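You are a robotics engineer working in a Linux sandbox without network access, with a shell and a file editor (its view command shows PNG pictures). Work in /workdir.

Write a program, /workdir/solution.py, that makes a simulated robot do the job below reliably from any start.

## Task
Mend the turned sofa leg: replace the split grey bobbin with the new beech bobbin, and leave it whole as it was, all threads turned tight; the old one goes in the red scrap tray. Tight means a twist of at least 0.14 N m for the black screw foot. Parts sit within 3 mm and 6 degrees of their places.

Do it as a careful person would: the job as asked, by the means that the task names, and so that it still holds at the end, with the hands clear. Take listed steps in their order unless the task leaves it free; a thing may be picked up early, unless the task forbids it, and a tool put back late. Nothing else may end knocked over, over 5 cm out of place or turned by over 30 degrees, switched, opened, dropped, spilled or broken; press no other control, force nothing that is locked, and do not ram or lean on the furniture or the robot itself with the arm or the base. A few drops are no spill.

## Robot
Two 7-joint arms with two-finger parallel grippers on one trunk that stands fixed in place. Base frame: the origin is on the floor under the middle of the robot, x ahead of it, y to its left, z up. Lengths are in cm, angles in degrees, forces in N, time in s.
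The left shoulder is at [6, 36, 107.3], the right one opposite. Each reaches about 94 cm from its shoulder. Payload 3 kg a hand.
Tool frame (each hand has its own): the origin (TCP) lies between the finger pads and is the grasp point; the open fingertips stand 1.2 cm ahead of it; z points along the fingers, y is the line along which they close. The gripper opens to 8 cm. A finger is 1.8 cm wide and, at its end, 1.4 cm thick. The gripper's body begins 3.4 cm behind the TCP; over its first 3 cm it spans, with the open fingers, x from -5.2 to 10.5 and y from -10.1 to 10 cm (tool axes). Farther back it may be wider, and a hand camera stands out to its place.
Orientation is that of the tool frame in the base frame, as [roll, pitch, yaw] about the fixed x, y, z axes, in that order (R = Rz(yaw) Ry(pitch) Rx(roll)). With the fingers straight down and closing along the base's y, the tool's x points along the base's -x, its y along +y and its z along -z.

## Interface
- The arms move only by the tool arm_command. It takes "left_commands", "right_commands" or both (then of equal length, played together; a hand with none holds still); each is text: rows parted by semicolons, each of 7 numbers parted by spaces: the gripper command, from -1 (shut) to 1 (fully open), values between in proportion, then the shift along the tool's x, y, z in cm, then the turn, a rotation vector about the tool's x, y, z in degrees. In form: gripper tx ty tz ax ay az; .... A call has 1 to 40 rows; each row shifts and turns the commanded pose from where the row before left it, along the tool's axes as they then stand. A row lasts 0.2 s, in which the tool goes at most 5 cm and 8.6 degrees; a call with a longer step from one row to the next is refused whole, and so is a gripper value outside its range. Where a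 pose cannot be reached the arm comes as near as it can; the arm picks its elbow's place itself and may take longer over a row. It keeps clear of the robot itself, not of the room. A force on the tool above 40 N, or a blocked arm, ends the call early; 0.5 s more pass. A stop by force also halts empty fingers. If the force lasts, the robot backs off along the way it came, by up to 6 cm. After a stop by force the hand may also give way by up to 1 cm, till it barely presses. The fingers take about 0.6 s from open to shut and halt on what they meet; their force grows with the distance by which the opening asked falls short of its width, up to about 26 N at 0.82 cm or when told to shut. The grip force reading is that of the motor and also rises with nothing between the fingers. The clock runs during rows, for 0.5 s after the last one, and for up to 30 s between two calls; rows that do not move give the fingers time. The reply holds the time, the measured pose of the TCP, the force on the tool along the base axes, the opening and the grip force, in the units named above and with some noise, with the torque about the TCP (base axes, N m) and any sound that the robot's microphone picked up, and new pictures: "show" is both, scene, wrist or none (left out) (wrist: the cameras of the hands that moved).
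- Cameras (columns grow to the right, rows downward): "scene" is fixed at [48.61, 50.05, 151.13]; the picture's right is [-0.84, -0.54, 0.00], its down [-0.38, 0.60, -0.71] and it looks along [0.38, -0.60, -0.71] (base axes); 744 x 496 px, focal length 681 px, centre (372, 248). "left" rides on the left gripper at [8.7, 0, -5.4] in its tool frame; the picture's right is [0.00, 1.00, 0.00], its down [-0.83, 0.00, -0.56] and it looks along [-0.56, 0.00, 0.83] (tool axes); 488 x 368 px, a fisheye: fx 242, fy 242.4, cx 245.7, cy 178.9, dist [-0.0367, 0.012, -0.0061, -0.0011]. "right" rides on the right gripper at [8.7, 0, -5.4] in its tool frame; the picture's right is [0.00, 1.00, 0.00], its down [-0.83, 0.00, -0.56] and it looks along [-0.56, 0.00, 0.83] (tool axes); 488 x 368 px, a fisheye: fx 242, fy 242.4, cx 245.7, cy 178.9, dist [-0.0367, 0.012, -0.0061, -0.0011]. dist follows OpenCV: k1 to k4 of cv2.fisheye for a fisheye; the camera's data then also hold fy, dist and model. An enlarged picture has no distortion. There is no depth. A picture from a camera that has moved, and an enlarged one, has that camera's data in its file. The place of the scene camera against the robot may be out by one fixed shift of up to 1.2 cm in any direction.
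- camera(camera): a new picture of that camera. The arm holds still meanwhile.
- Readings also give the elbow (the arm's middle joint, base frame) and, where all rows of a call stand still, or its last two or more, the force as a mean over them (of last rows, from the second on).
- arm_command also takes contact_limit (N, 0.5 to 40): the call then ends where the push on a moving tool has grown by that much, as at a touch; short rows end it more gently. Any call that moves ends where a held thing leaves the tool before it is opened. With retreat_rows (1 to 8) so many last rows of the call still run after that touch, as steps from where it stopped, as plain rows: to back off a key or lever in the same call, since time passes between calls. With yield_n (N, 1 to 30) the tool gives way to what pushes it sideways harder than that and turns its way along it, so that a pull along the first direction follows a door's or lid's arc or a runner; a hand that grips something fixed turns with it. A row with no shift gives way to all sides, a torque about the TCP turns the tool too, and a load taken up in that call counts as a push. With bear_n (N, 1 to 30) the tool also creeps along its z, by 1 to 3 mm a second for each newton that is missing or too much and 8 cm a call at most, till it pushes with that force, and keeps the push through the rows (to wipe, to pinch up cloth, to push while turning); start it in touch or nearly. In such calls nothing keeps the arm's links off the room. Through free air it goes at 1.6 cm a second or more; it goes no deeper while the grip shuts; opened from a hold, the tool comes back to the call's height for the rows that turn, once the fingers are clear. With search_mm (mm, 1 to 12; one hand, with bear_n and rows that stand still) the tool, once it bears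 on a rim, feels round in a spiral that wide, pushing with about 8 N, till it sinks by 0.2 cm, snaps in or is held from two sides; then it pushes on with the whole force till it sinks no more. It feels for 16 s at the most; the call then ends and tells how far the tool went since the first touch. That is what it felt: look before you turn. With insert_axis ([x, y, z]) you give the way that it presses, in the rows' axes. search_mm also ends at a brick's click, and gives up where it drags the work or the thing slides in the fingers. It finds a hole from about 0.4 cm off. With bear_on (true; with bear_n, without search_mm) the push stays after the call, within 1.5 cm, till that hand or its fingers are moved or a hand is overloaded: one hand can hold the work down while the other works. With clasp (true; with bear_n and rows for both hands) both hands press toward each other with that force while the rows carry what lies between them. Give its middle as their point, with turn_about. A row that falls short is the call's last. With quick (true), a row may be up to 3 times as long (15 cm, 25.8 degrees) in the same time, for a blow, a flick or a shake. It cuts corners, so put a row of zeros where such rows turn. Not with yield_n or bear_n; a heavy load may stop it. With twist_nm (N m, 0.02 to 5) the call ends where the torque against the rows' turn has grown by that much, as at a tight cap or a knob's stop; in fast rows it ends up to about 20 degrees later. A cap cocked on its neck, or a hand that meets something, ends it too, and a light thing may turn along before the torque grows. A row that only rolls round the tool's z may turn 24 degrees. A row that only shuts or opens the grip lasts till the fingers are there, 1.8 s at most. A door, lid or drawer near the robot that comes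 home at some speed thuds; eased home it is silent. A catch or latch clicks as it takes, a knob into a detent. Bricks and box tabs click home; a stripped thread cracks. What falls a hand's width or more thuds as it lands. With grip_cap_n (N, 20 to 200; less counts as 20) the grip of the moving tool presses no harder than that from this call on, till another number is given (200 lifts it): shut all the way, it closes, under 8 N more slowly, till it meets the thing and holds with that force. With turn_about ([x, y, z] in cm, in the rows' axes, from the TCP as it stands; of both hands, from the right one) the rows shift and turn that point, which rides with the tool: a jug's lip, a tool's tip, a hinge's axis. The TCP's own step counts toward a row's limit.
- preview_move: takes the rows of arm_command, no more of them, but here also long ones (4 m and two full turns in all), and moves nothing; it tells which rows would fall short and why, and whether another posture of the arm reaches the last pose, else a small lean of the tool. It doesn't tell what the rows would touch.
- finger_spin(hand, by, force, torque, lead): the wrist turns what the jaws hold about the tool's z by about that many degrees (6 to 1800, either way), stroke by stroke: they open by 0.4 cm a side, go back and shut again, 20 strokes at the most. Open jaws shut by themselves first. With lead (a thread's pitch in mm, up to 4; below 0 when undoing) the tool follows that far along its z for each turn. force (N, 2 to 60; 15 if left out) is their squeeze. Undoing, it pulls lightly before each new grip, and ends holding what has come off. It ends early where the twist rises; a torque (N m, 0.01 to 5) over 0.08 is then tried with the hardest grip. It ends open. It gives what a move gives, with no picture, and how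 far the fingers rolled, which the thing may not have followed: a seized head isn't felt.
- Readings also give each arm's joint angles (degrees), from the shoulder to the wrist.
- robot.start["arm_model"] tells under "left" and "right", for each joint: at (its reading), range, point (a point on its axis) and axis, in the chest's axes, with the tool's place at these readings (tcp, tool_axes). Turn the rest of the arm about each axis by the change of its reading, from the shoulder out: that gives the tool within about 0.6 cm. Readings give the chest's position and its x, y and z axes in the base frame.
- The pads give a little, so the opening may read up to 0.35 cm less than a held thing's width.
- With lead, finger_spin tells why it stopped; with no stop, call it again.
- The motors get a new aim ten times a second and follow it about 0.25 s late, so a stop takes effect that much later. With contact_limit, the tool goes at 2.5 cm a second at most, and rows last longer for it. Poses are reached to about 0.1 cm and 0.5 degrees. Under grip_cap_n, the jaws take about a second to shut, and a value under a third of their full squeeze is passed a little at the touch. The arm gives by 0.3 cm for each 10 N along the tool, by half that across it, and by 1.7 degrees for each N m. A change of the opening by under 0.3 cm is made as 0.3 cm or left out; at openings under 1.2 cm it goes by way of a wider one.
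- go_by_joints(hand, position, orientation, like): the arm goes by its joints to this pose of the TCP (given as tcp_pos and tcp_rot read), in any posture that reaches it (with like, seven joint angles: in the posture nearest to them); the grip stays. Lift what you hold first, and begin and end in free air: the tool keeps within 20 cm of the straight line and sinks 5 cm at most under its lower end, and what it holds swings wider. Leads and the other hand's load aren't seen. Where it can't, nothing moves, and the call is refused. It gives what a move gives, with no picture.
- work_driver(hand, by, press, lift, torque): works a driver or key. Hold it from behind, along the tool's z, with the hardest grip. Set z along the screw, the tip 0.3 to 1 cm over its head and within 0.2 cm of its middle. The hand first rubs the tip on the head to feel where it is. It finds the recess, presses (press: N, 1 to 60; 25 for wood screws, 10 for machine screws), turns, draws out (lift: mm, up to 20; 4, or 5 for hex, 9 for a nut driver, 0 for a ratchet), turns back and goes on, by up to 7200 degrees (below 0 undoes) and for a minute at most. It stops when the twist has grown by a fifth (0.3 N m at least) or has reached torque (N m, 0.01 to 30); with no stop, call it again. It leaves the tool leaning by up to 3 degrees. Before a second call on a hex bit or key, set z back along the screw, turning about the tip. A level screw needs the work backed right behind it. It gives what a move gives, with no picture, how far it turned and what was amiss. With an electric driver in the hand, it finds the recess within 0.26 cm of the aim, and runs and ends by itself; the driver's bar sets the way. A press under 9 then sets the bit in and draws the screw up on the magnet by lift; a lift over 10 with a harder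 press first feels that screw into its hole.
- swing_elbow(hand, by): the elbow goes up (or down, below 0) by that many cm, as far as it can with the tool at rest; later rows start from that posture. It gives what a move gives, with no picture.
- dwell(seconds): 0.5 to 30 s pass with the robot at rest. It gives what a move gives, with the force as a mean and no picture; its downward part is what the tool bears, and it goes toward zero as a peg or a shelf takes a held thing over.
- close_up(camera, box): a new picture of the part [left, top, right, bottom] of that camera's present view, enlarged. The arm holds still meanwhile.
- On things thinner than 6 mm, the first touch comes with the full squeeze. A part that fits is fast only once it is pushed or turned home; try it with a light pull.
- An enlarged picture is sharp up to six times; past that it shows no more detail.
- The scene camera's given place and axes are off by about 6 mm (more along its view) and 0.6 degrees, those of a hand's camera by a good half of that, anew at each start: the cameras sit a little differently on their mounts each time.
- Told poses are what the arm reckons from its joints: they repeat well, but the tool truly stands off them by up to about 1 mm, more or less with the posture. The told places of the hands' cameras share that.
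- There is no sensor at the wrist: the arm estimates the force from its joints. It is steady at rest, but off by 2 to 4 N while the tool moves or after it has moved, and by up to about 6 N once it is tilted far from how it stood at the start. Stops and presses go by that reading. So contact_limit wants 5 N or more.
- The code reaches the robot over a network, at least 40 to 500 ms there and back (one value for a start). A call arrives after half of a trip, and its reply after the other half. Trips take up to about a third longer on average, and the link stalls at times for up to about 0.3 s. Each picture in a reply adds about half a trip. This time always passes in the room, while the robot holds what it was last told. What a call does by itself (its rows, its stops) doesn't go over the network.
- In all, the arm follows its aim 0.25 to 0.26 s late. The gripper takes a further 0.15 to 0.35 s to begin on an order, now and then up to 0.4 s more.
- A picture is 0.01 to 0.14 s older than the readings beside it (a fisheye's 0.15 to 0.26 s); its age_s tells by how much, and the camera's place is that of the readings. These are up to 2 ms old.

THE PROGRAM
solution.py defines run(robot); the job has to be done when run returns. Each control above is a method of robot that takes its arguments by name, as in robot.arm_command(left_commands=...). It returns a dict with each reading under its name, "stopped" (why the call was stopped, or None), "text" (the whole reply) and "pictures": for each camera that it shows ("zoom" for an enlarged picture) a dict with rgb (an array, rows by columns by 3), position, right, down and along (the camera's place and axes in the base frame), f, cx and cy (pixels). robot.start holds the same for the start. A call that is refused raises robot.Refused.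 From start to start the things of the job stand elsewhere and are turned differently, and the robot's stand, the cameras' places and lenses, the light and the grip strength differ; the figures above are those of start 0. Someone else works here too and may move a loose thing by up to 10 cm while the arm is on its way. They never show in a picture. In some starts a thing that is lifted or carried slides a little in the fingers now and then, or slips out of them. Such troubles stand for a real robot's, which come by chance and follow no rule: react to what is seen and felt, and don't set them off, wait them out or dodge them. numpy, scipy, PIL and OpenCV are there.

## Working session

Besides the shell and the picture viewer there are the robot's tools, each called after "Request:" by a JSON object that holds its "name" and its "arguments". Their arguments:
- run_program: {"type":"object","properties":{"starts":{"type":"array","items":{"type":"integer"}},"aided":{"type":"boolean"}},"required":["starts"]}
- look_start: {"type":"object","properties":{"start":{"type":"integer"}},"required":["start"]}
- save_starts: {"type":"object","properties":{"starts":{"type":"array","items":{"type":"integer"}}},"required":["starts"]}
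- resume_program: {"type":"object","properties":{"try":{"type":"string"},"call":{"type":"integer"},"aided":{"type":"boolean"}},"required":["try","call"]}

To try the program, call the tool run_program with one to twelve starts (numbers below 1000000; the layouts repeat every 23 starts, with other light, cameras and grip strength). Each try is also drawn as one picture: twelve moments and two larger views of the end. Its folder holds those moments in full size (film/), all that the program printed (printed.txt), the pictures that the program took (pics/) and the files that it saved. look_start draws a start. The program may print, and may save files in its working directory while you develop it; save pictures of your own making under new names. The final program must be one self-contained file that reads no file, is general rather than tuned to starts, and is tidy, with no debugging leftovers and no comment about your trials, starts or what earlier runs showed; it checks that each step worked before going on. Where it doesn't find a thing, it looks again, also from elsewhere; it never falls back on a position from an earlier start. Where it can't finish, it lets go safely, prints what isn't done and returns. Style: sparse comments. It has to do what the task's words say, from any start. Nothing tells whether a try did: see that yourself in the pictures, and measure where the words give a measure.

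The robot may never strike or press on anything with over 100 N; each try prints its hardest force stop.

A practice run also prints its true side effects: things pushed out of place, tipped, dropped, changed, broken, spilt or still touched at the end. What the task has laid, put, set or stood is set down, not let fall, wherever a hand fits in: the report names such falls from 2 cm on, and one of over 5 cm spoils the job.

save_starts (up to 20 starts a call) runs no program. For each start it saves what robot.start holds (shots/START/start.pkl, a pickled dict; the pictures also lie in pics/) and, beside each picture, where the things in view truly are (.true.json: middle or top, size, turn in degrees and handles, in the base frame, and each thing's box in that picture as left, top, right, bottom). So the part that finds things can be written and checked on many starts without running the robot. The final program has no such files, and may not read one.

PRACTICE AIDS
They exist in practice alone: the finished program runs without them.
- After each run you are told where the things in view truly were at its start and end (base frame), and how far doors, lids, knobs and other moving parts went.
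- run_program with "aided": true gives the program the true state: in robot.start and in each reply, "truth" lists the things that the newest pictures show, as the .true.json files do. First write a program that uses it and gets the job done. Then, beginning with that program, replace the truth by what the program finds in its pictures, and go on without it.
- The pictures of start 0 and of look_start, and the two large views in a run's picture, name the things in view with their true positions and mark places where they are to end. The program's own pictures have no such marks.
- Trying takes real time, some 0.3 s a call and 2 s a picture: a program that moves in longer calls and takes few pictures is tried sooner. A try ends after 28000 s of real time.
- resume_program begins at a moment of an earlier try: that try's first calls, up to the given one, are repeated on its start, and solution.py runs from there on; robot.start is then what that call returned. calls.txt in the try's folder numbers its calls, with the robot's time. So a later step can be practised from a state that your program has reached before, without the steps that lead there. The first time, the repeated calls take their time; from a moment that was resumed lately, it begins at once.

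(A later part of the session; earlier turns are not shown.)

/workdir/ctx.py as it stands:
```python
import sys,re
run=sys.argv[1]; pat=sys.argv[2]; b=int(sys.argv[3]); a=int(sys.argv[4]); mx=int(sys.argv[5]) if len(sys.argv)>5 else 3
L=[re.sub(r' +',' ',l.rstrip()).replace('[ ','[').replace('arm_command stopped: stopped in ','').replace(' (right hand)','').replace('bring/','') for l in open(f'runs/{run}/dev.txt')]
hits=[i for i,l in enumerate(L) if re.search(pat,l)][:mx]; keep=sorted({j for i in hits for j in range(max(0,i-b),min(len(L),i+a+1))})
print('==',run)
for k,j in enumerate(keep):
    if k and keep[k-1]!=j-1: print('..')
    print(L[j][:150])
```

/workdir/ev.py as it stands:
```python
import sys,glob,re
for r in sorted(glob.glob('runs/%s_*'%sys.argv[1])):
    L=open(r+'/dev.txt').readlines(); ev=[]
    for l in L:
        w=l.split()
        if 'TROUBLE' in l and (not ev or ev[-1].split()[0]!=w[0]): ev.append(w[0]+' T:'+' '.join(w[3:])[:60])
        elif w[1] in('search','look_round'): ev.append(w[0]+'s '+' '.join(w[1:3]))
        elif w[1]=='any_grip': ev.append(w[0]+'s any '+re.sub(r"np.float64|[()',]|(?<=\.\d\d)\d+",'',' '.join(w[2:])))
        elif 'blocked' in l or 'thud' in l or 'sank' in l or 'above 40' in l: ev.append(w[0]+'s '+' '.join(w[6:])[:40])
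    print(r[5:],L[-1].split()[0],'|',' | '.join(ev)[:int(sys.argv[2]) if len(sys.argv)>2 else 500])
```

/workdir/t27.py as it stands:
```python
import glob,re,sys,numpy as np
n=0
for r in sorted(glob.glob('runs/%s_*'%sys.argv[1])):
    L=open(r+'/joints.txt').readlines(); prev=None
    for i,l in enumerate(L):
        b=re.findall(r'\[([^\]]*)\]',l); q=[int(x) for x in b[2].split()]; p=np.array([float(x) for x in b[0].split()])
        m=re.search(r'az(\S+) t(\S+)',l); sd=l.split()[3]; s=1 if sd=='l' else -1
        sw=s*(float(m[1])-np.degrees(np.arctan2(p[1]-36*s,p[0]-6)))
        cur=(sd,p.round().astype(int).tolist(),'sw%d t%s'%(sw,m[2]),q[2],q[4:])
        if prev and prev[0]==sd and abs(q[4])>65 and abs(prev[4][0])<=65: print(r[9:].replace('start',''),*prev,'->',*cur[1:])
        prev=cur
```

Request:
{"name": "run_program", "arguments": {"starts": [269,245,258,242,243,244,247,248,249,250,252,253], "aided": true}}

```text
start 269: the program ran to its end; ended at 744 s after 365 calls; force stops 0; side effects: none; picture: runs/046_start269/film.png
truly, at the start (base frame, cm): new beech bobbin middle [83.8, 3.9, 74.2], turned -29.0 degrees; dark leg collar middle [76.5, 1.5, 77.8], turned -90.0 degrees; grey leg baluster middle [76.5, 1.5, 79.6], turned -90.0 degrees; white leg bead middle [76.5, 1.5, 81.5], turned -90.0 degrees; brass leg ferrule middle [76.5, 1.5, 82.6], turned -90.0 degrees; black screw foot middle [76.5, 1.5, 84.1], turned -90.0 degrees; split grey bobbin middle [76.5, 1.5, 76.0], turned -90.0 degrees; scrap tray top [81.5, -13.6, 73.4], turned -92.0 degrees; green velvet swatch middle [64.0, 28.8, 74.4], turned -90.0 degrees; teal corduroy swatch middle [62.0, 36.4, 74.4], turned -90.0 degrees; ribbed card rest middle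 [72.0, 32.6, 73.6], turned -90.0 degrees; red canvas swatch middle [78.0, 28.8, 74.4], turned -90.0 degrees; brass post cap middle [60.0, 42.8, 73.6], turned -90.0 degrees
truly, at the end (base frame, cm): new beech bobbin middle [76.4, 1.5, 76.0], turned -29.0 degrees; dark leg collar middle [76.5, 1.5, 77.8], turned -89.0 degrees; grey leg baluster middle [76.5, 1.5, 79.6], turned -132.0 degrees; white leg bead middle [76.5, 1.5, 81.5], turned -89.0 degrees; brass leg ferrule middle [76.5, 1.5, 82.6], turned -89.0 degrees; black screw foot middle [76.5, 1.5, 84.1], turned 74.0 degrees; split grey bobbin middle [81.8, -13.9, 74.6], turned -161.0 degrees; scrap tray top [81.5, -13.6, 73.4], turned -92.0 degrees; brass post cap middle [60.0, 42.8, 73.6], turned -90.0 degrees; teal corduroy swatch middle [62.0, 36.4, 74.4], turned -90.0 degrees; brass post cap middle [60.0, 47.6, 73.6], turned -90.0 degrees; green velvet swatch middle [64.0, 28.8, 74.4], turned -90.0 degrees; pink linen swatch middle [63.3, 54.0, 74.4], turned -90.0 degrees
The leg is mended.
clock 743.9

start 245: the program ran to its end; ended at 563 s after 324 calls; force stops 0; side effects: none; picture: runs/046_start245/film.png
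truly, at the start (base frame, cm): new beech bobbin middle [78.8, 19.5, 74.2], turned 18.0 degrees; dark leg collar middle [76.5, 1.5, 77.8], turned -90.0 degrees; grey leg baluster middle [76.5, 1.5, 79.6], turned -90.0 degrees; white leg bead middle [76.5, 1.5, 81.5], turned -90.0 degrees; brass leg ferrule middle [76.5, 1.5, 82.6], turned -90.0 degrees; black screw foot middle [76.5, 1.5, 84.1], turned -90.0 degrees; split grey bobbin middle [76.5, 1.5, 76.0], turned -90.0 degrees; scrap tray top [75.4, -12.8, 73.4], turned -97.0 degrees; green velvet swatch middle [64.0, 28.8, 74.4], turned -90.0 degrees; teal corduroy swatch middle [62.0, 36.4, 74.4], turned -90.0 degrees; brass post cap middle [60.0, 42.8, 73.6], turned -90.0 degrees; ribbed card rest middle [72.0, 32.6, 73.6], turned -90.0 degrees; red canvas swatch middle [78.0, 28.8, 74.4], turned -90.0 degrees; brass post cap middle [60.0, 47.6, 73.6], turned -90.0 degrees; blue twill swatch middle [78.2, 36.4, 74.4], turned -90.0 degrees; sample book back board middle [74.2, 45.2, 76.0], turned -90.0 degrees
truly, at the end (base frame, cm): new beech bobbin middle [76.5, 1.5, 76.0], turned -49.0 degrees; dark leg collar middle [76.5, 1.5, 77.8], turned -81.0 degrees; grey leg baluster middle [76.5, 1.5, 79.6], turned -80.0 degrees; white leg bead middle [76.5, 1.5, 81.5], turned -89.0 degrees; brass leg ferrule middle [76.5, 1.5, 82.6], turned -89.0 degrees; black screw foot middle [76.5, 1.5, 84.1], turned 76.0 degrees; split grey bobbin middle [75.6, -12.7, 74.6], turned -79.0 degrees; scrap tray top [75.4, -12.8, 73.4], turned -97.0 degrees; brass post cap middle [60.0, 42.8, 73.6], turned -90.0 degrees; teal corduroy swatch middle [62.0, 36.4, 74.4], turned -90.0 degrees; brass post cap middle [60.0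, 47.6, 73.6], turned -90.0 degrees; green velvet swatch middle [64.0, 28.8, 74.4], turned -90.0 degrees; pink linen swatch middle [63.3, 54.0, 74.4], turned -90.0 degrees
The leg is mended.
clock 562.9

start 258: the program ran to its end; ended at 550 s after 326 calls; force stops 0; side effects: none; picture: runs/046_start258/film.png
truly, at the start (base frame, cm): new beech bobbin middle [63.9, -3.0, 74.2], turned 173.0 degrees; dark leg collar middle [76.5, -8.5, 77.8], turned -90.0 degrees; grey leg baluster middle [76.5, -8.5, 79.6], turned -90.0 degrees; white leg bead middle [76.5, -8.5, 81.5], turned -90.0 degrees; brass leg ferrule middle [76.5, -8.5, 82.6], turned -90.0 degrees; black screw foot middle [76.5, -8.5, 84.1], turned -90.0 degrees; split grey bobbin middle [76.5, -8.5, 76.0], turned -90.0 degrees; scrap tray top [64.8, -17.2, 73.4], turned -84.0 degrees; green velvet swatch middle [64.0, 18.8, 74.4], turned -90.0 degrees; teal corduroy swatch middle [62.0, 26.4, 74.4], turned -90.0 degrees; ribbed card rest middle [72.0, 22.6, 73.6], turned -90.0 degrees; red canvas swatch middle [78.0, 18.8, 74.4], turned -90.0 degrees; blue twill swatch middle [78.2, 26.4, 74.4], turned -90.0 degrees; brass post cap middle [60.0, 32.8, 73.6], turned -90.0 degrees; sample book back board middle [74.2, 35.2, 76.0], turned -90.0 degrees; brass post cap middle [60.0, 37.6, 73.6], turned -90.0 degrees
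truly, at the end (base frame, cm): new beech bobbin middle [76.5, -8.5, 76.0], turned -171.0 degrees; dark leg collar middle [76.5, -8.5, 77.8], turned -89.0 degrees; grey leg baluster middle [76.5, -8.5, 79.6], turned -90.0 degrees; white leg bead middle [76.5, -8.5, 81.5], turned -142.0 degrees; brass leg ferrule middle [76.5, -8.5, 82.6], turned -90.0 degrees; black screw foot middle [76.5, -8.5, 84.1], turned 74.0 degrees; split grey bobbin middle [64.9, -17.2, 74.6], turned -122.0 degrees; scrap tray top [64.8, -17.2, 73.4], turned -84.0 degrees; brass post cap middle [60.0, 37.6, 73.6], turned -90.0 degrees; brass post cap middle [60.0, 32.8, 73.6], turned -90.0 degrees; pink linen swatch middle [63.3, 44.0, 74.4], turned -90.0 degrees; teal corduroy swatch middle [62.0, 26.4, 74.4], turned -90.0 degrees; green velvet swatch middle [64.0, 18.8, 74.4], turned -90.0 degrees
The leg is mended.
clock 550.0

start 242: the program ran to its end; ended at 573 s after 316 calls; force stops 0; side effects: none; picture: runs/046_start242/film.png
truly, at the start (base frame, cm): new beech bobbin middle [64.1, 9.9, 74.2], turned 23.0 degrees; dark leg collar middle [76.5, 1.5, 77.8], turned -90.0 degrees; grey leg baluster middle [76.5, 1.5, 79.6], turned -90.0 degrees; white leg bead middle [76.5, 1.5, 81.5], turned -90.0 degrees; brass leg ferrule middle [76.5, 1.5, 82.6], turned -90.0 degrees; black screw foot middle [76.5, 1.5, 84.1], turned -90.0 degrees; split grey bobbin middle [76.5, 1.5, 76.0], turned -90.0 degrees; scrap tray top [79.0, -12.5, 73.4], turned -104.0 degrees; red scrap tray middle [79.0, -12.5, 74.4], turned -104.0 degrees; green velvet swatch middle [64.0, 28.8, 74.4], turned -90.0 degrees; teal corduroy swatch middle [62.0, 36.4, 74.4], turned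 -90.0 degrees; brass post cap middle [60.0, 42.8, 73.6], turned -90.0 degrees; ribbed card rest middle [72.0, 32.6, 73.6], turned -90.0 degrees
truly, at the end (base frame, cm): new beech bobbin middle [76.5, 1.5, 76.0], turned 13.0 degrees; dark leg collar middle [76.5, 1.5, 77.8], turned -78.0 degrees; grey leg baluster middle [76.5, 1.5, 79.6], turned -150.0 degrees; white leg bead middle [76.5, 1.5, 81.5], turned -126.0 degrees; brass leg ferrule middle [76.5, 1.5, 82.6], turned -90.0 degrees; black screw foot middle [76.5, 1.5, 84.1], turned 75.0 degrees; split grey bobbin middle [79.3, -12.4, 74.6], turned -86.0 degrees; scrap tray top [79.0, -12.5, 73.4], turned -104.0 degrees; brass post cap middle [60.0, 42.8, 73.6], turned -90.0 degrees; teal corduroy swatch middle [62.0, 36.4, 74.4], turned -90.0 degrees; brass post cap middle [60.0, 47.6, 73.6], turned -90.0 degrees; green velvet swatch middle [64.0, 28.8, 74.4], turned -90.0 degrees; pink linen swatch middle [63.3, 54.0, 74.4], turned -90.0 degrees
The leg is mended.
clock 573.0

start 243: the program ran to its end; ended at 851 s after 439 calls; force stops 0; side effects: none; picture: runs/046_start243/film.png
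truly, at the start (base frame, cm): new beech bobbin middle [59.1, 0.6, 74.2], turned -14.0 degrees; dark leg collar middle [76.5, 1.5, 77.8], turned -90.0 degrees; grey leg baluster middle [76.5, 1.5, 79.6], turned -90.0 degrees; white leg bead middle [76.5, 1.5, 81.5], turned -90.0 degrees; brass leg ferrule middle [76.5, 1.5, 82.6], turned -90.0 degrees; black screw foot middle [76.5, 1.5, 84.1], turned -90.0 degrees; split grey bobbin middle [76.5, 1.5, 76.0], turned -90.0 degrees; scrap tray top [73.6, -12.3, 73.4], turned -90.0 degrees; green velvet swatch middle [64.0, 28.8, 74.4], turned -90.0 degrees; teal corduroy swatch middle [62.0, 36.4, 74.4], turned -90.0 degrees; brass post cap middle [60.0, 42.8, 73.6], turned -90.0 degrees; ribbed card rest middle [72.0, 32.6, 73.6], turned -90.0 degrees; red canvas swatch middle [78.0, 28.8, 74.4], turned -90.0 degrees; brass post cap middle [60.0, 47.6, 73.6], turned -90.0 degrees; blue twill swatch middle [78.2, 36.4, 74.4], turned -90.0 degrees; sample book back board middle [74.2, 45.2, 76.0], turned -90.0 degrees
truly, at the end (base frame, cm): new beech bobbin middle [76.5, 1.5, 76.0], turned -8.0 degrees; dark leg collar middle [76.5, 1.5, 77.8], turned -89.0 degrees; grey leg baluster middle [76.5, 1.5, 79.6], turned -108.0 degrees; white leg bead middle [76.5, 1.5, 81.5], turned -90.0 degrees; brass leg ferrule middle [76.5, 1.5, 82.6], turned -107.0 degrees; black screw foot middle [76.5, 1.5, 84.1], turned 76.0 degrees; split grey bobbin middle [73.5, -12.4, 74.6], turned -162.0 degrees; scrap tray top [73.6, -12.3, 73.4], turned -90.0 degrees; brass post cap middle [60.0, 42.8, 73.6], turned -90.0 degrees; teal corduroy swatch middle [62.0, 36.4, 74.4], turned -90.0 degrees; brass post cap middle [60.0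, 47.6, 73.6], turned -90.0 degrees; green velvet swatch middle [64.0, 28.8, 74.4], turned -90.0 degrees; pink linen swatch middle [63.3, 54.0, 74.4], turned -90.0 degrees
While trying to put on the new bobbin: the new bobbin did not go down the rod
While trying to put on the new bobbin: the new bobbin did not go down the rod
While trying to put on the new bobbin: the new bobbin did not go down the rod
The leg is mended.
clock 851.1

start 244: the program ran to its end; ended at 569 s after 307 calls; force stops 0; side effects: none; picture: runs/046_start244/film.png
truly, at the start (base frame, cm): new beech bobbin middle [67.0, 10.2, 74.2], turned -43.0 degrees; dark leg collar middle [76.5, 1.5, 77.8], turned -90.0 degrees; grey leg baluster middle [76.5, 1.5, 79.6], turned -90.0 degrees; white leg bead middle [76.5, 1.5, 81.5], turned -90.0 degrees; brass leg ferrule middle [76.5, 1.5, 82.6], turned -90.0 degrees; black screw foot middle [76.5, 1.5, 84.1], turned -90.0 degrees; split grey bobbin middle [76.5, 1.5, 76.0], turned -90.0 degrees; scrap tray top [78.2, -12.4, 73.4], turned -74.0 degrees; green velvet swatch middle [64.0, 28.8, 74.4], turned -90.0 degrees; teal corduroy swatch middle [62.0, 36.4, 74.4], turned -90.0 degrees; ribbed card rest middle [72.0, 32.6, 73.6], turned -90.0 degrees; red canvas swatch middle [78.0, 28.8, 74.4], turned -90.0 degrees; brass post cap middle [60.0, 42.8, 73.6], turned -90.0 degrees; blue twill swatch middle [78.2, 36.4, 74.4], turned -90.0 degrees; red scrap tray middle [78.2, -12.4, 74.4], turned -74.0 degrees; brass post cap middle [60.0, 47.6, 73.6], turned -90.0 degrees
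truly, at the end (base frame, cm): new beech bobbin middle [76.5, 1.5, 76.0], turned -52.0 degrees; dark leg collar middle [76.5, 1.5, 77.8], turned -88.0 degrees; grey leg baluster middle [76.5, 1.5, 79.6], turned -99.0 degrees; white leg bead middle [76.5, 1.5, 81.5], turned -118.0 degrees; brass leg ferrule middle [76.5, 1.5, 82.6], turned -89.0 degrees; black screw foot middle [76.5, 1.5, 84.1], turned 72.0 degrees; split grey bobbin middle [78.2, -12.5, 74.6], turned -147.0 degrees; scrap tray top [78.2, -12.4, 73.4], turned -74.0 degrees; brass post cap middle [60.0, 42.8, 73.6], turned -90.0 degrees; teal corduroy swatch middle [62.0, 36.4, 74.4], turned -90.0 degrees; brass post cap middle [60.0, 47.6, 73.6], turned -90.0 degrees; green velvet swatch middle [64.0, 28.8, 74.4], turned -90.0 degrees; pink linen swatch middle [63.3, 54.0, 74.4], turned -90.0 degrees
The leg is mended.
clock 569.1

start 247: the program ran to its end; ended at 662 s after 338 calls; force stops 0; side effects: none; picture: runs/046_start247/film.png
truly, at the start (base frame, cm): new beech bobbin middle [71.3, -12.4, 74.2], turned 110.0 degrees; dark leg collar middle [76.5, 1.5, 77.8], turned -90.0 degrees; grey leg baluster middle [76.5, 1.5, 79.6], turned -90.0 degrees; white leg bead middle [76.5, 1.5, 81.5], turned -90.0 degrees; brass leg ferrule middle [76.5, 1.5, 82.6], turned -90.0 degrees; black screw foot middle [76.5, 1.5, 84.1], turned -90.0 degrees; split grey bobbin middle [76.5, 1.5, 76.0], turned -90.0 degrees; scrap tray top [81.5, -12.5, 73.4], turned -90.0 degrees; green velvet swatch middle [64.0, 28.8, 74.4], turned -90.0 degrees; teal corduroy swatch middle [62.0, 36.4, 74.4], turned -90.0 degrees
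truly, at the end (base frame, cm): new beech bobbin middle [76.5, 1.5, 76.0], turned 124.0 degrees; dark leg collar middle [76.5, 1.5, 77.8], turned -89.0 degrees; grey leg baluster middle [76.5, 1.5, 79.6], turned -119.0 degrees; white leg bead middle [76.5, 1.5, 81.5], turned -84.0 degrees; brass leg ferrule middle [76.5, 1.5, 82.6], turned -90.0 degrees; black screw foot middle [76.5, 1.5, 84.1], turned 77.0 degrees; split grey bobbin middle [81.6, -12.7, 74.6], turned -160.0 degrees; scrap tray top [81.5, -12.5, 73.4], turned -90.0 degrees; brass post cap middle [60.0, 42.8, 73.6], turned -90.0 degrees; teal corduroy swatch middle [62.0, 36.4, 74.4], turned -90.0 degrees; brass post cap middle [60.0, 47.6, 73.6], turned -90.0 degrees; green velvet swatch middle [64.0, 28.8, 74.4], turned -90.0 degrees; pink linen swatch middle [63.3, 54.0, 74.4], turned -90.0 degrees
The leg is mended.
clock 661.4

start 248: the program ran to its end; ended at 651 s after 301 calls; force stops 0; side effects: none; picture: runs/046_start248/film.png
truly, at the start (base frame, cm): new beech bobbin middle [75.9, 9.3, 74.2], turned 8.0 degrees; dark leg collar middle [76.5, -3.5, 77.8], turned -90.0 degrees; grey leg baluster middle [76.5, -3.5, 79.6], turned -90.0 degrees; white leg bead middle [76.5, -3.5, 81.5], turned -90.0 degrees; brass leg ferrule middle [76.5, -3.5, 82.6], turned -90.0 degrees; black screw foot middle [76.5, -3.5, 84.1], turned -90.0 degrees; split grey bobbin middle [76.5, -3.5, 76.0], turned -90.0 degrees; scrap tray top [71.9, -15.7, 73.4], turned -100.0 degrees; green velvet swatch middle [64.0, 23.8, 74.4], turned -90.0 degrees; teal corduroy swatch middle [62.0, 31.4, 74.4], turned -90.0 degrees; brass post cap middle [60.0, 37.8, 73.6], turned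 -90.0 degrees; brass post cap middle [60.0, 42.6, 73.6], turned -90.0 degrees; ribbed card rest middle [72.0, 27.6, 73.6], turned -90.0 degrees; red scrap tray middle [71.9, -15.7, 74.4], turned -100.0 degrees; red canvas swatch middle [78.0, 23.8, 74.4], turned -90.0 degrees; pink linen swatch middle [63.3, 49.0, 74.4], turned -90.0 degrees
truly, at the end (base frame, cm): new beech bobbin middle [76.5, -3.5, 76.0], turned 29.0 degrees; dark leg collar middle [76.5, -3.5, 77.8], turned -83.0 degrees; grey leg baluster middle [76.5, -3.5, 79.6], turned -87.0 degrees; white leg bead middle [76.5, -3.5, 81.5], turned -86.0 degrees; brass leg ferrule middle [76.5, -3.5, 82.6], turned -87.0 degrees; black screw foot middle [76.5, -3.5, 84.1], turned 71.0 degrees; split grey bobbin middle [72.1, -15.4, 74.6], turned -85.0 degrees; scrap tray top [71.9, -15.7, 73.4], turned -100.0 degrees; brass post cap middle [60.0, 37.8, 73.6], turned -90.0 degrees; brass post cap middle [60.0, 42.6, 73.6], turned -90.0 degrees; teal corduroy swatch middle [62.0, 31.4, 74.4], turned -90.0 degrees; pink linen swatch middle [63.3, 49.0, 74.4], turned -90.0 degrees; green velvet swatch middle [64.0, 23.8, 74.4], turned -90.0 degrees
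The leg is mended.
clock 650.8

start 249: the program ran to its end; ended at 616 s after 330 calls; force stops 0; side effects: none; picture: runs/046_start249/film.png
truly, at the start (base frame, cm): new beech bobbin middle [74.3, 16.2, 74.2], turned 69.0 degrees; dark leg collar middle [76.5, 1.5, 77.8], turned -90.0 degrees; grey leg baluster middle [76.5, 1.5, 79.6], turned -90.0 degrees; white leg bead middle [76.5, 1.5, 81.5], turned -90.0 degrees; brass leg ferrule middle [76.5, 1.5, 82.6], turned -90.0 degrees; black screw foot middle [76.5, 1.5, 84.1], turned -90.0 degrees; split grey bobbin middle [76.5, 1.5, 76.0], turned -90.0 degrees; scrap tray top [74.8, -11.2, 73.4], turned -84.0 degrees; green velvet swatch middle [64.0, 28.8, 74.4], turned -90.0 degrees; teal corduroy swatch middle [62.0, 36.4, 74.4], turned -90.0 degrees; red scrap tray middle [74.8, -11.2, 74.4], turned -84.0 degrees; brass post cap middle [60.0, 42.8, 73.6], turned -90.0 degrees; ribbed card rest middle [72.0, 32.6, 73.6], turned -90.0 degrees; brass post cap middle [60.0, 47.6, 73.6], turned -90.0 degrees; red canvas swatch middle [78.0, 28.8, 74.4], turned -90.0 degrees; blue twill swatch middle [78.2, 36.4, 74.4], turned -90.0 degrees
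truly, at the end (base frame, cm): new beech bobbin middle [76.5, 1.5, 76.0], turned 60.0 degrees; dark leg collar middle [76.5, 1.5, 77.8], turned -89.0 degrees; grey leg baluster middle [76.5, 1.5, 79.6], turned -83.0 degrees; white leg bead middle [76.5, 1.5, 81.5], turned -89.0 degrees; brass leg ferrule middle [76.5, 1.5, 82.6], turned -84.0 degrees; black screw foot middle [76.5, 1.5, 84.1], turned 29.0 degrees; split grey bobbin middle [75.0, -11.3, 74.6], turned -152.0 degrees; scrap tray top [74.8, -11.2, 73.4], turned -84.0 degrees; brass post cap middle [60.0, 42.8, 73.6], turned -90.0 degrees; teal corduroy swatch middle [62.0, 36.4, 74.4], turned -90.0 degrees; brass post cap middle [60.0, 47.6, 73.6], turned -90.0 degrees; green velvet swatch middle [64.0, 28.8, 74.4], turned -90.0 degrees; pink linen swatch middle [63.3, 54.0, 74.4], turned -90.0 degrees
The leg is mended.
clock 615.5

start 250: the program ran to its end; ended at 678 s after 351 calls; force stops 0; side effects: none; picture: runs/046_start250/film.png
truly, at the start (base frame, cm): new beech bobbin middle [67.0, 8.9, 74.2], turned 60.0 degrees; dark leg collar middle [76.5, 1.5, 77.8], turned -90.0 degrees; grey leg baluster middle [76.5, 1.5, 79.6], turned -90.0 degrees; white leg bead middle [76.5, 1.5, 81.5], turned -90.0 degrees; brass leg ferrule middle [76.5, 1.5, 82.6], turned -90.0 degrees; black screw foot middle [76.5, 1.5, 84.1], turned -90.0 degrees; split grey bobbin middle [76.5, 1.5, 76.0], turned -90.0 degrees; scrap tray top [75.2, -11.8, 73.4], turned -51.0 degrees; green velvet swatch middle [64.0, 28.8, 74.4], turned -90.0 degrees; teal corduroy swatch middle [62.0, 36.4, 74.4], turned -90.0 degrees; red scrap tray middle [75.2, -11.8, 74.4], turned -51.0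 degrees; brass post cap middle [60.0, 42.8, 73.6], turned -90.0 degrees; ribbed card rest middle [72.0, 32.6, 73.6], turned -90.0 degrees
truly, at the end (base frame, cm): new beech bobbin middle [76.5, 1.5, 76.0], turned 125.0 degrees; dark leg collar middle [76.5, 1.5, 77.8], turned -80.0 degrees; grey leg baluster middle [76.5, 1.5, 79.6], turned -119.0 degrees; white leg bead middle [76.5, 1.5, 81.5], turned -88.0 degrees; brass leg ferrule middle [76.5, 1.5, 82.6], turned -90.0 degrees; black screw foot middle [76.5, 1.5, 84.1], turned 76.0 degrees; split grey bobbin middle [75.3, -12.1, 74.6], turned -122.0 degrees; scrap tray top [75.2, -11.8, 73.4], turned -51.0 degrees; brass post cap middle [60.0, 42.8, 73.6], turned -90.0 degrees; teal corduroy swatch middle [62.0, 36.4, 74.4], turned -90.0 degrees; brass post cap middle [60.0, 47.6, 73.6], turned -90.0 degrees; green velvet swatch middle [64.0, 28.8, 74.4], turned -90.0 degrees; pink linen swatch middle [63.3, 54.0, 74.4], turned -90.0 degrees
The leg is mended.
clock 677.7

start 252: the program ran to its end; ended at 571 s after 320 calls; force stops 0; side effects: none; picture: runs/046_start252/film.png
truly, at the start (base frame, cm): new beech bobbin middle [83.2, 7.5, 74.2], turned -171.0 degrees; dark leg collar middle [76.5, -3.5, 77.8], turned -90.0 degrees; grey leg baluster middle [76.5, -3.5, 79.6], turned -90.0 degrees; white leg bead middle [76.5, -3.5, 81.5], turned -90.0 degrees; brass leg ferrule middle [76.5, -3.5, 82.6], turned -90.0 degrees; black screw foot middle [76.5, -3.5, 84.1], turned -90.0 degrees; split grey bobbin middle [76.5, -3.5, 76.0], turned -90.0 degrees; scrap tray top [66.7, 9.9, 73.4], turned -74.0 degrees; teal corduroy swatch middle [62.0, 31.4, 74.4],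 turned -90.0 degrees; green velvet swatch middle [64.0, 23.8, 74.4], turned -90.0 degrees; brass post cap middle [60.0, 37.8, 73.6], turned -90.0 degrees; brass post cap middle [60.0, 42.6, 73.6], turned -90.0 degrees; ribbed card rest middle [72.0, 27.6, 73.6], turned -90.0 degrees; red scrap tray middle [66.7, 9.9, 74.4], turned -74.0 degrees; pink linen swatch middle [63.3, 49.0, 74.4], turned -90.0 degrees; red canvas swatch middle [78.0, 23.8, 74.4], turned -90.0 degrees
truly, at the end (base frame, cm): new beech bobbin middle [76.5, -3.5, 76.0], turned -175.0 degrees; dark leg collar middle [76.5, -3.5, 77.8], turned -83.0 degrees; grey leg baluster middle [76.5, -3.5, 79.6], turned -86.0 degrees; white leg bead middle [76.5, -3.5, 81.5], turned -84.0 degrees; brass leg ferrule middle [76.5, -3.5, 82.6], turned -88.0 degrees; black screw foot middle [76.5, -3.5, 84.1], turned 74.0 degrees; split grey bobbin middle [66.6, 9.8, 74.6], turned -140.0 degrees; scrap tray top [66.7, 9.9, 73.4], turned -74.0 degrees; brass post cap middle [60.0, 37.8, 73.6], turned -90.0 degrees; brass post cap middle [60.0, 42.6, 73.6], turned -90.0 degrees; teal corduroy swatch middle [62.0, 31.4, 74.4], turned -90.0 degrees; pink linen swatch middle [63.3, 49.0, 74.4], turned -90.0 degrees; green velvet swatch middle [64.0, 23.8, 74.4], turned -90.0 degrees
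The leg is mended.
clock 571.2

start 253: the program ran to its end; ended at 605 s after 352 calls; force stops 0; side effects: none; picture: runs/046_start253/film.png
truly, at the start (base frame, cm): new beech bobbin middle [63.3, -0.6, 74.2], turned -139.0 degrees; dark leg collar middle [76.5, 1.5, 77.8], turned -90.0 degrees; grey leg baluster middle [76.5, 1.5, 79.6], turned -90.0 degrees; white leg bead middle [76.5, 1.5, 81.5], turned -90.0 degrees; brass leg ferrule middle [76.5, 1.5, 82.6], turned -90.0 degrees; black screw foot middle [76.5, 1.5, 84.1], turned -90.0 degrees; split grey bobbin middle [76.5, 1.5, 76.0], turned -90.0 degrees; scrap tray top [78.4, -13.1, 73.4], turned -85.0 degrees; green velvet swatch middle [64.0, 28.8, 74.4], turned -90.0 degrees; teal corduroy swatch middle [62.0, 36.4, 74.4], turned -90.0 degrees; ribbed card rest middle [72.0, 32.6, 73.6], turned -90.0 degrees; red canvas swatch middle [78.0, 28.8, 74.4], turned -90.0 degrees; brass post cap middle [60.0, 42.8, 73.6], turned -90.0 degrees; blue twill swatch middle [78.2, 36.4, 74.4], turned -90.0 degrees; brass post cap middle [60.0, 47.6, 73.6], turned -90.0 degrees
truly, at the end (base frame, cm): new beech bobbin middle [76.5, 1.5, 76.0], turned -144.0 degrees; dark leg collar middle [76.5, 1.5, 77.8], turned -62.0 degrees; grey leg baluster middle [76.5, 1.5, 79.6], turned -118.0 degrees; white leg bead middle [76.5, 1.5, 81.5], turned -89.0 degrees; brass leg ferrule middle [76.5, 1.5, 82.6], turned -89.0 degrees; black screw foot middle [76.5, 1.5, 84.1], turned 75.0 degrees; split grey bobbin middle [78.2, -12.9, 74.6], turned -160.0 degrees; scrap tray top [78.4, -13.1, 73.4], turned -85.0 degrees; brass post cap middle [60.0, 42.8, 73.6], turned -90.0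 degrees; teal corduroy swatch middle [62.0, 36.4, 74.4], turned -90.0 degrees; brass post cap middle [60.0, 47.6, 73.6], turned -90.0 degrees; green velvet swatch middle [64.0, 28.8, 74.4], turned -90.0 degrees; pink linen swatch middle [63.3, 54.0, 74.4], turned -90.0 degrees
The leg is mended.
clock 605.2
```

```bash
cd /workdir && ls && python3 ctx.py 046_start243 TROUBLE 12 3 3 | cut -c1-220; python3 ev.py 046 | cut -c1-220; python3 t27.py 046 | head -30
```

```text
build.sh
ctx.py
dev.py
dev.txt
devhook.py
e1.py
ed.py
ev.py
ex1.py
ex10.py
ex11.py
ex12.py
ex13.py
ex2.py
ex3.py
ex4.py
ex5.py
ex6.py
ex7.py
ex8.py
ex9.py
joints.txt
kin0.py
lay.py
lg.py
lib0.py
lib1.py
m.py
mont.py
my
pics
res.sh
runs
sc1.py
sc2.py
sc3.py
sc4.py
sc5.py
sc6.py
sc7.py
sc8.py
sc9.py
shots
solution.py
src
src_v1
start0
summ.py
t1.py
t10.py
t11.py
t12.py
t13.py
t14.py
t15.py
t16.py
t17.py
t18.py
t19.py
t2.py
t20.py
t21.py
t22.py
t23.py
t24.py
t25.py
t26.py
t27.py
t28.py
t3.py
t4.py
t5.py
t6.py
t7.py
t8.py
t9.py
v1.py
v2.py
v3.py
v4.py
v5.py
v6.py
v7.py
v8.py
vis0.py
== 046_start243
 302.6 STATE 156 new bobbin table leg
 302.6 pick_up new bobbin right call 157
 310.5 view 15 pick_up/look call 161
 310.5 sight_near new bobbin [59.08 0.66 74.32] ax[0.01 -0. 1. ] share 0.86 mis 0.16 err [-0.02 0.06 0.12] tilt 0 0.8s
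 312.8 grasp new bobbin [58.99 0.63 74.7 ] az23 t40 r0 right call 162
 319.6 -> None w 4.64 [58.96 0.58 78.84]
 319.6 STATE 166 new bobbin hand leg
 319.6 thread new bobbin right call 166
 324.4 view 16 thread/check_hold call 170
 324.4 sight_in_hand new bobbin [73.53 -0.04 85.78] ax[-0.13 -0.05 0.99] share 0.56 mis 0.23 err [0.03 -0.04 -0.52] tilt 5 0.8s
 332.3 call 173 arm_command stopped:: the force on the tool changed by as much as [76.42, 1.47, 82.71]
 335.1 call 175 arm_command stopped:: the force on the tool changed by as much as [76.42, 1.47, 83.28]
 336.9 TROUBLE in thread the new bobbin did not go down the rod
 336.9 STATE 176 new bobbin hand leg
 336.9 park new bobbin right call 176
 336.9 set_down new bobbin [63.36 -2.51 75.26] az36 t40 r0 right call 176
..
 349.9 STATE 183 new bobbin table leg
 349.9 pick_up new bobbin right call 184
 356.2 view 18 pick_up/look call 187
 356.2 sight_near new bobbin [63.47 -2.54 74.34] ax[0.01 -0. 1. ] share 0.89 mis 0.02 err [-0.03 0.06 0.14] tilt 0 1.2s
 358.9 grasp new bobbin [63.39 -2.6 74.7 ] az36 t40 r0 right call 188
 364.5 -> None w 4.68 [63.39 -2.66 78.89]
 364.5 STATE 191 new bobbin hand leg
 364.5 thread new bobbin right call 191
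 371.4 view 19 thread/check_hold call 197
 371.4 sight_in_hand new bobbin None true [73.5 0. 86.3] tilt 7 0.5s
 378.2 call 200 arm_command stopped:: the force on the tool changed by as much as [76.47, 1.45, 83.9]
 381.0 call 202 arm_command stopped:: the force on the tool changed by as much as [76.47, 1.44, 83.92]
 382.6 TROUBLE in thread the new bobbin did not go down the rod
 382.6 look_round right call 203
 388.0 view 20 look_round/locate_tray/look_down/look call 207
 388.0 find_tray (array([73.48, -12.3 , 0. ]), np.float64(89.53669736466193))
..
 507.1 STATE 260 new bobbin table leg
 507.1 pick_up new bobbin right call 261
 513.2 view 33 pick_up/look call 264
 513.2 sight_near new bobbin [63.35 -2.44 74.36] ax[0.01 0. 1. ] share 0.91 mis 0.06 err [-0.05 0.06 0.16] tilt 0 0.9s
 515.8 grasp new bobbin [63.27 -2.5 74.7 ] az36 t40 r0 right call 265
 522.5 -> None w 4.68 [63.25 -2.49 78.87]
 522.5 STATE 269 new bobbin hand leg
 522.5 thread new bobbin right call 269
 527.0 view 34 thread/check_hold call 273
 527.0 sight_in_hand new bobbin [73.5 -0.01 86.25] ax[0.04 0.06 1. ] share 0.59 mis 0.31 err [-0. -0.01 -0.05] tilt 7 0.7s
 533.9 call 276 arm_command stopped:: the force on the tool changed by as much as [76.42, 1.53, 84.01]
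 536.7 call 278 arm_command stopped:: the force on the tool changed by as much as [76.41, 1.53, 84.05]
 538.2 TROUBLE in thread the new bobbin did not go down the rod
 538.2 STATE 279 new bobbin hand leg
 538.2 park new bobbin right call 279
 538.2 set_down new bobbin [63.38 -2.49 74.76] az36 t40 r0 right call 279
046_start242 568.0 | 
046_start243 845.4 | 336.9 T:thread the new bobbin did not go down the rod | 382.6 T:thread the new bobbin did not go down the rod | 382.6s look_round right | 446.5s search ferrule | 538.2 T:thread the new bobbin did not
046_start244 563.7 | 
046_start245 558.0 | 
046_start247 655.4 | 379.2s search baluster
046_start248 644.1 | 
046_start249 610.2 | 450.4s search foot
046_start250 672.4 | 285.8s search new | 304.9s any left bite 0.61 room 1.20 lean 0.0 0.03
046_start252 565.9 | 
046_start253 599.0 | 330.0s search collar
046_start258 545.2 | 
046_start269 738.0 | 305.5s any left bite 0.60 room 0.45 lean 16.0 1.98
253 r [62, 4, 89] sw17 t40 -33 [-39, -6, -116] -> [62, 4, 89] sw17 t40 -24 [-67, -1, -93]
253 r [71, -1, 88] sw43 t16 16 [-33, 42, -114] -> [65, -4, 89] sw12 t36 -3 [-75, 3, -100]
258 r [64, -3, 80] sw47 t40 -53 [44, 10, -140] -> [64, -3, 80] sw47 t40 -22 [-67, 20, -62]
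269 r [63, -18, 94] sw12 t16 13 [-15, 24, -155] -> [60, -14, 83] sw27 t36 -42 [-113, -4, -32]
```

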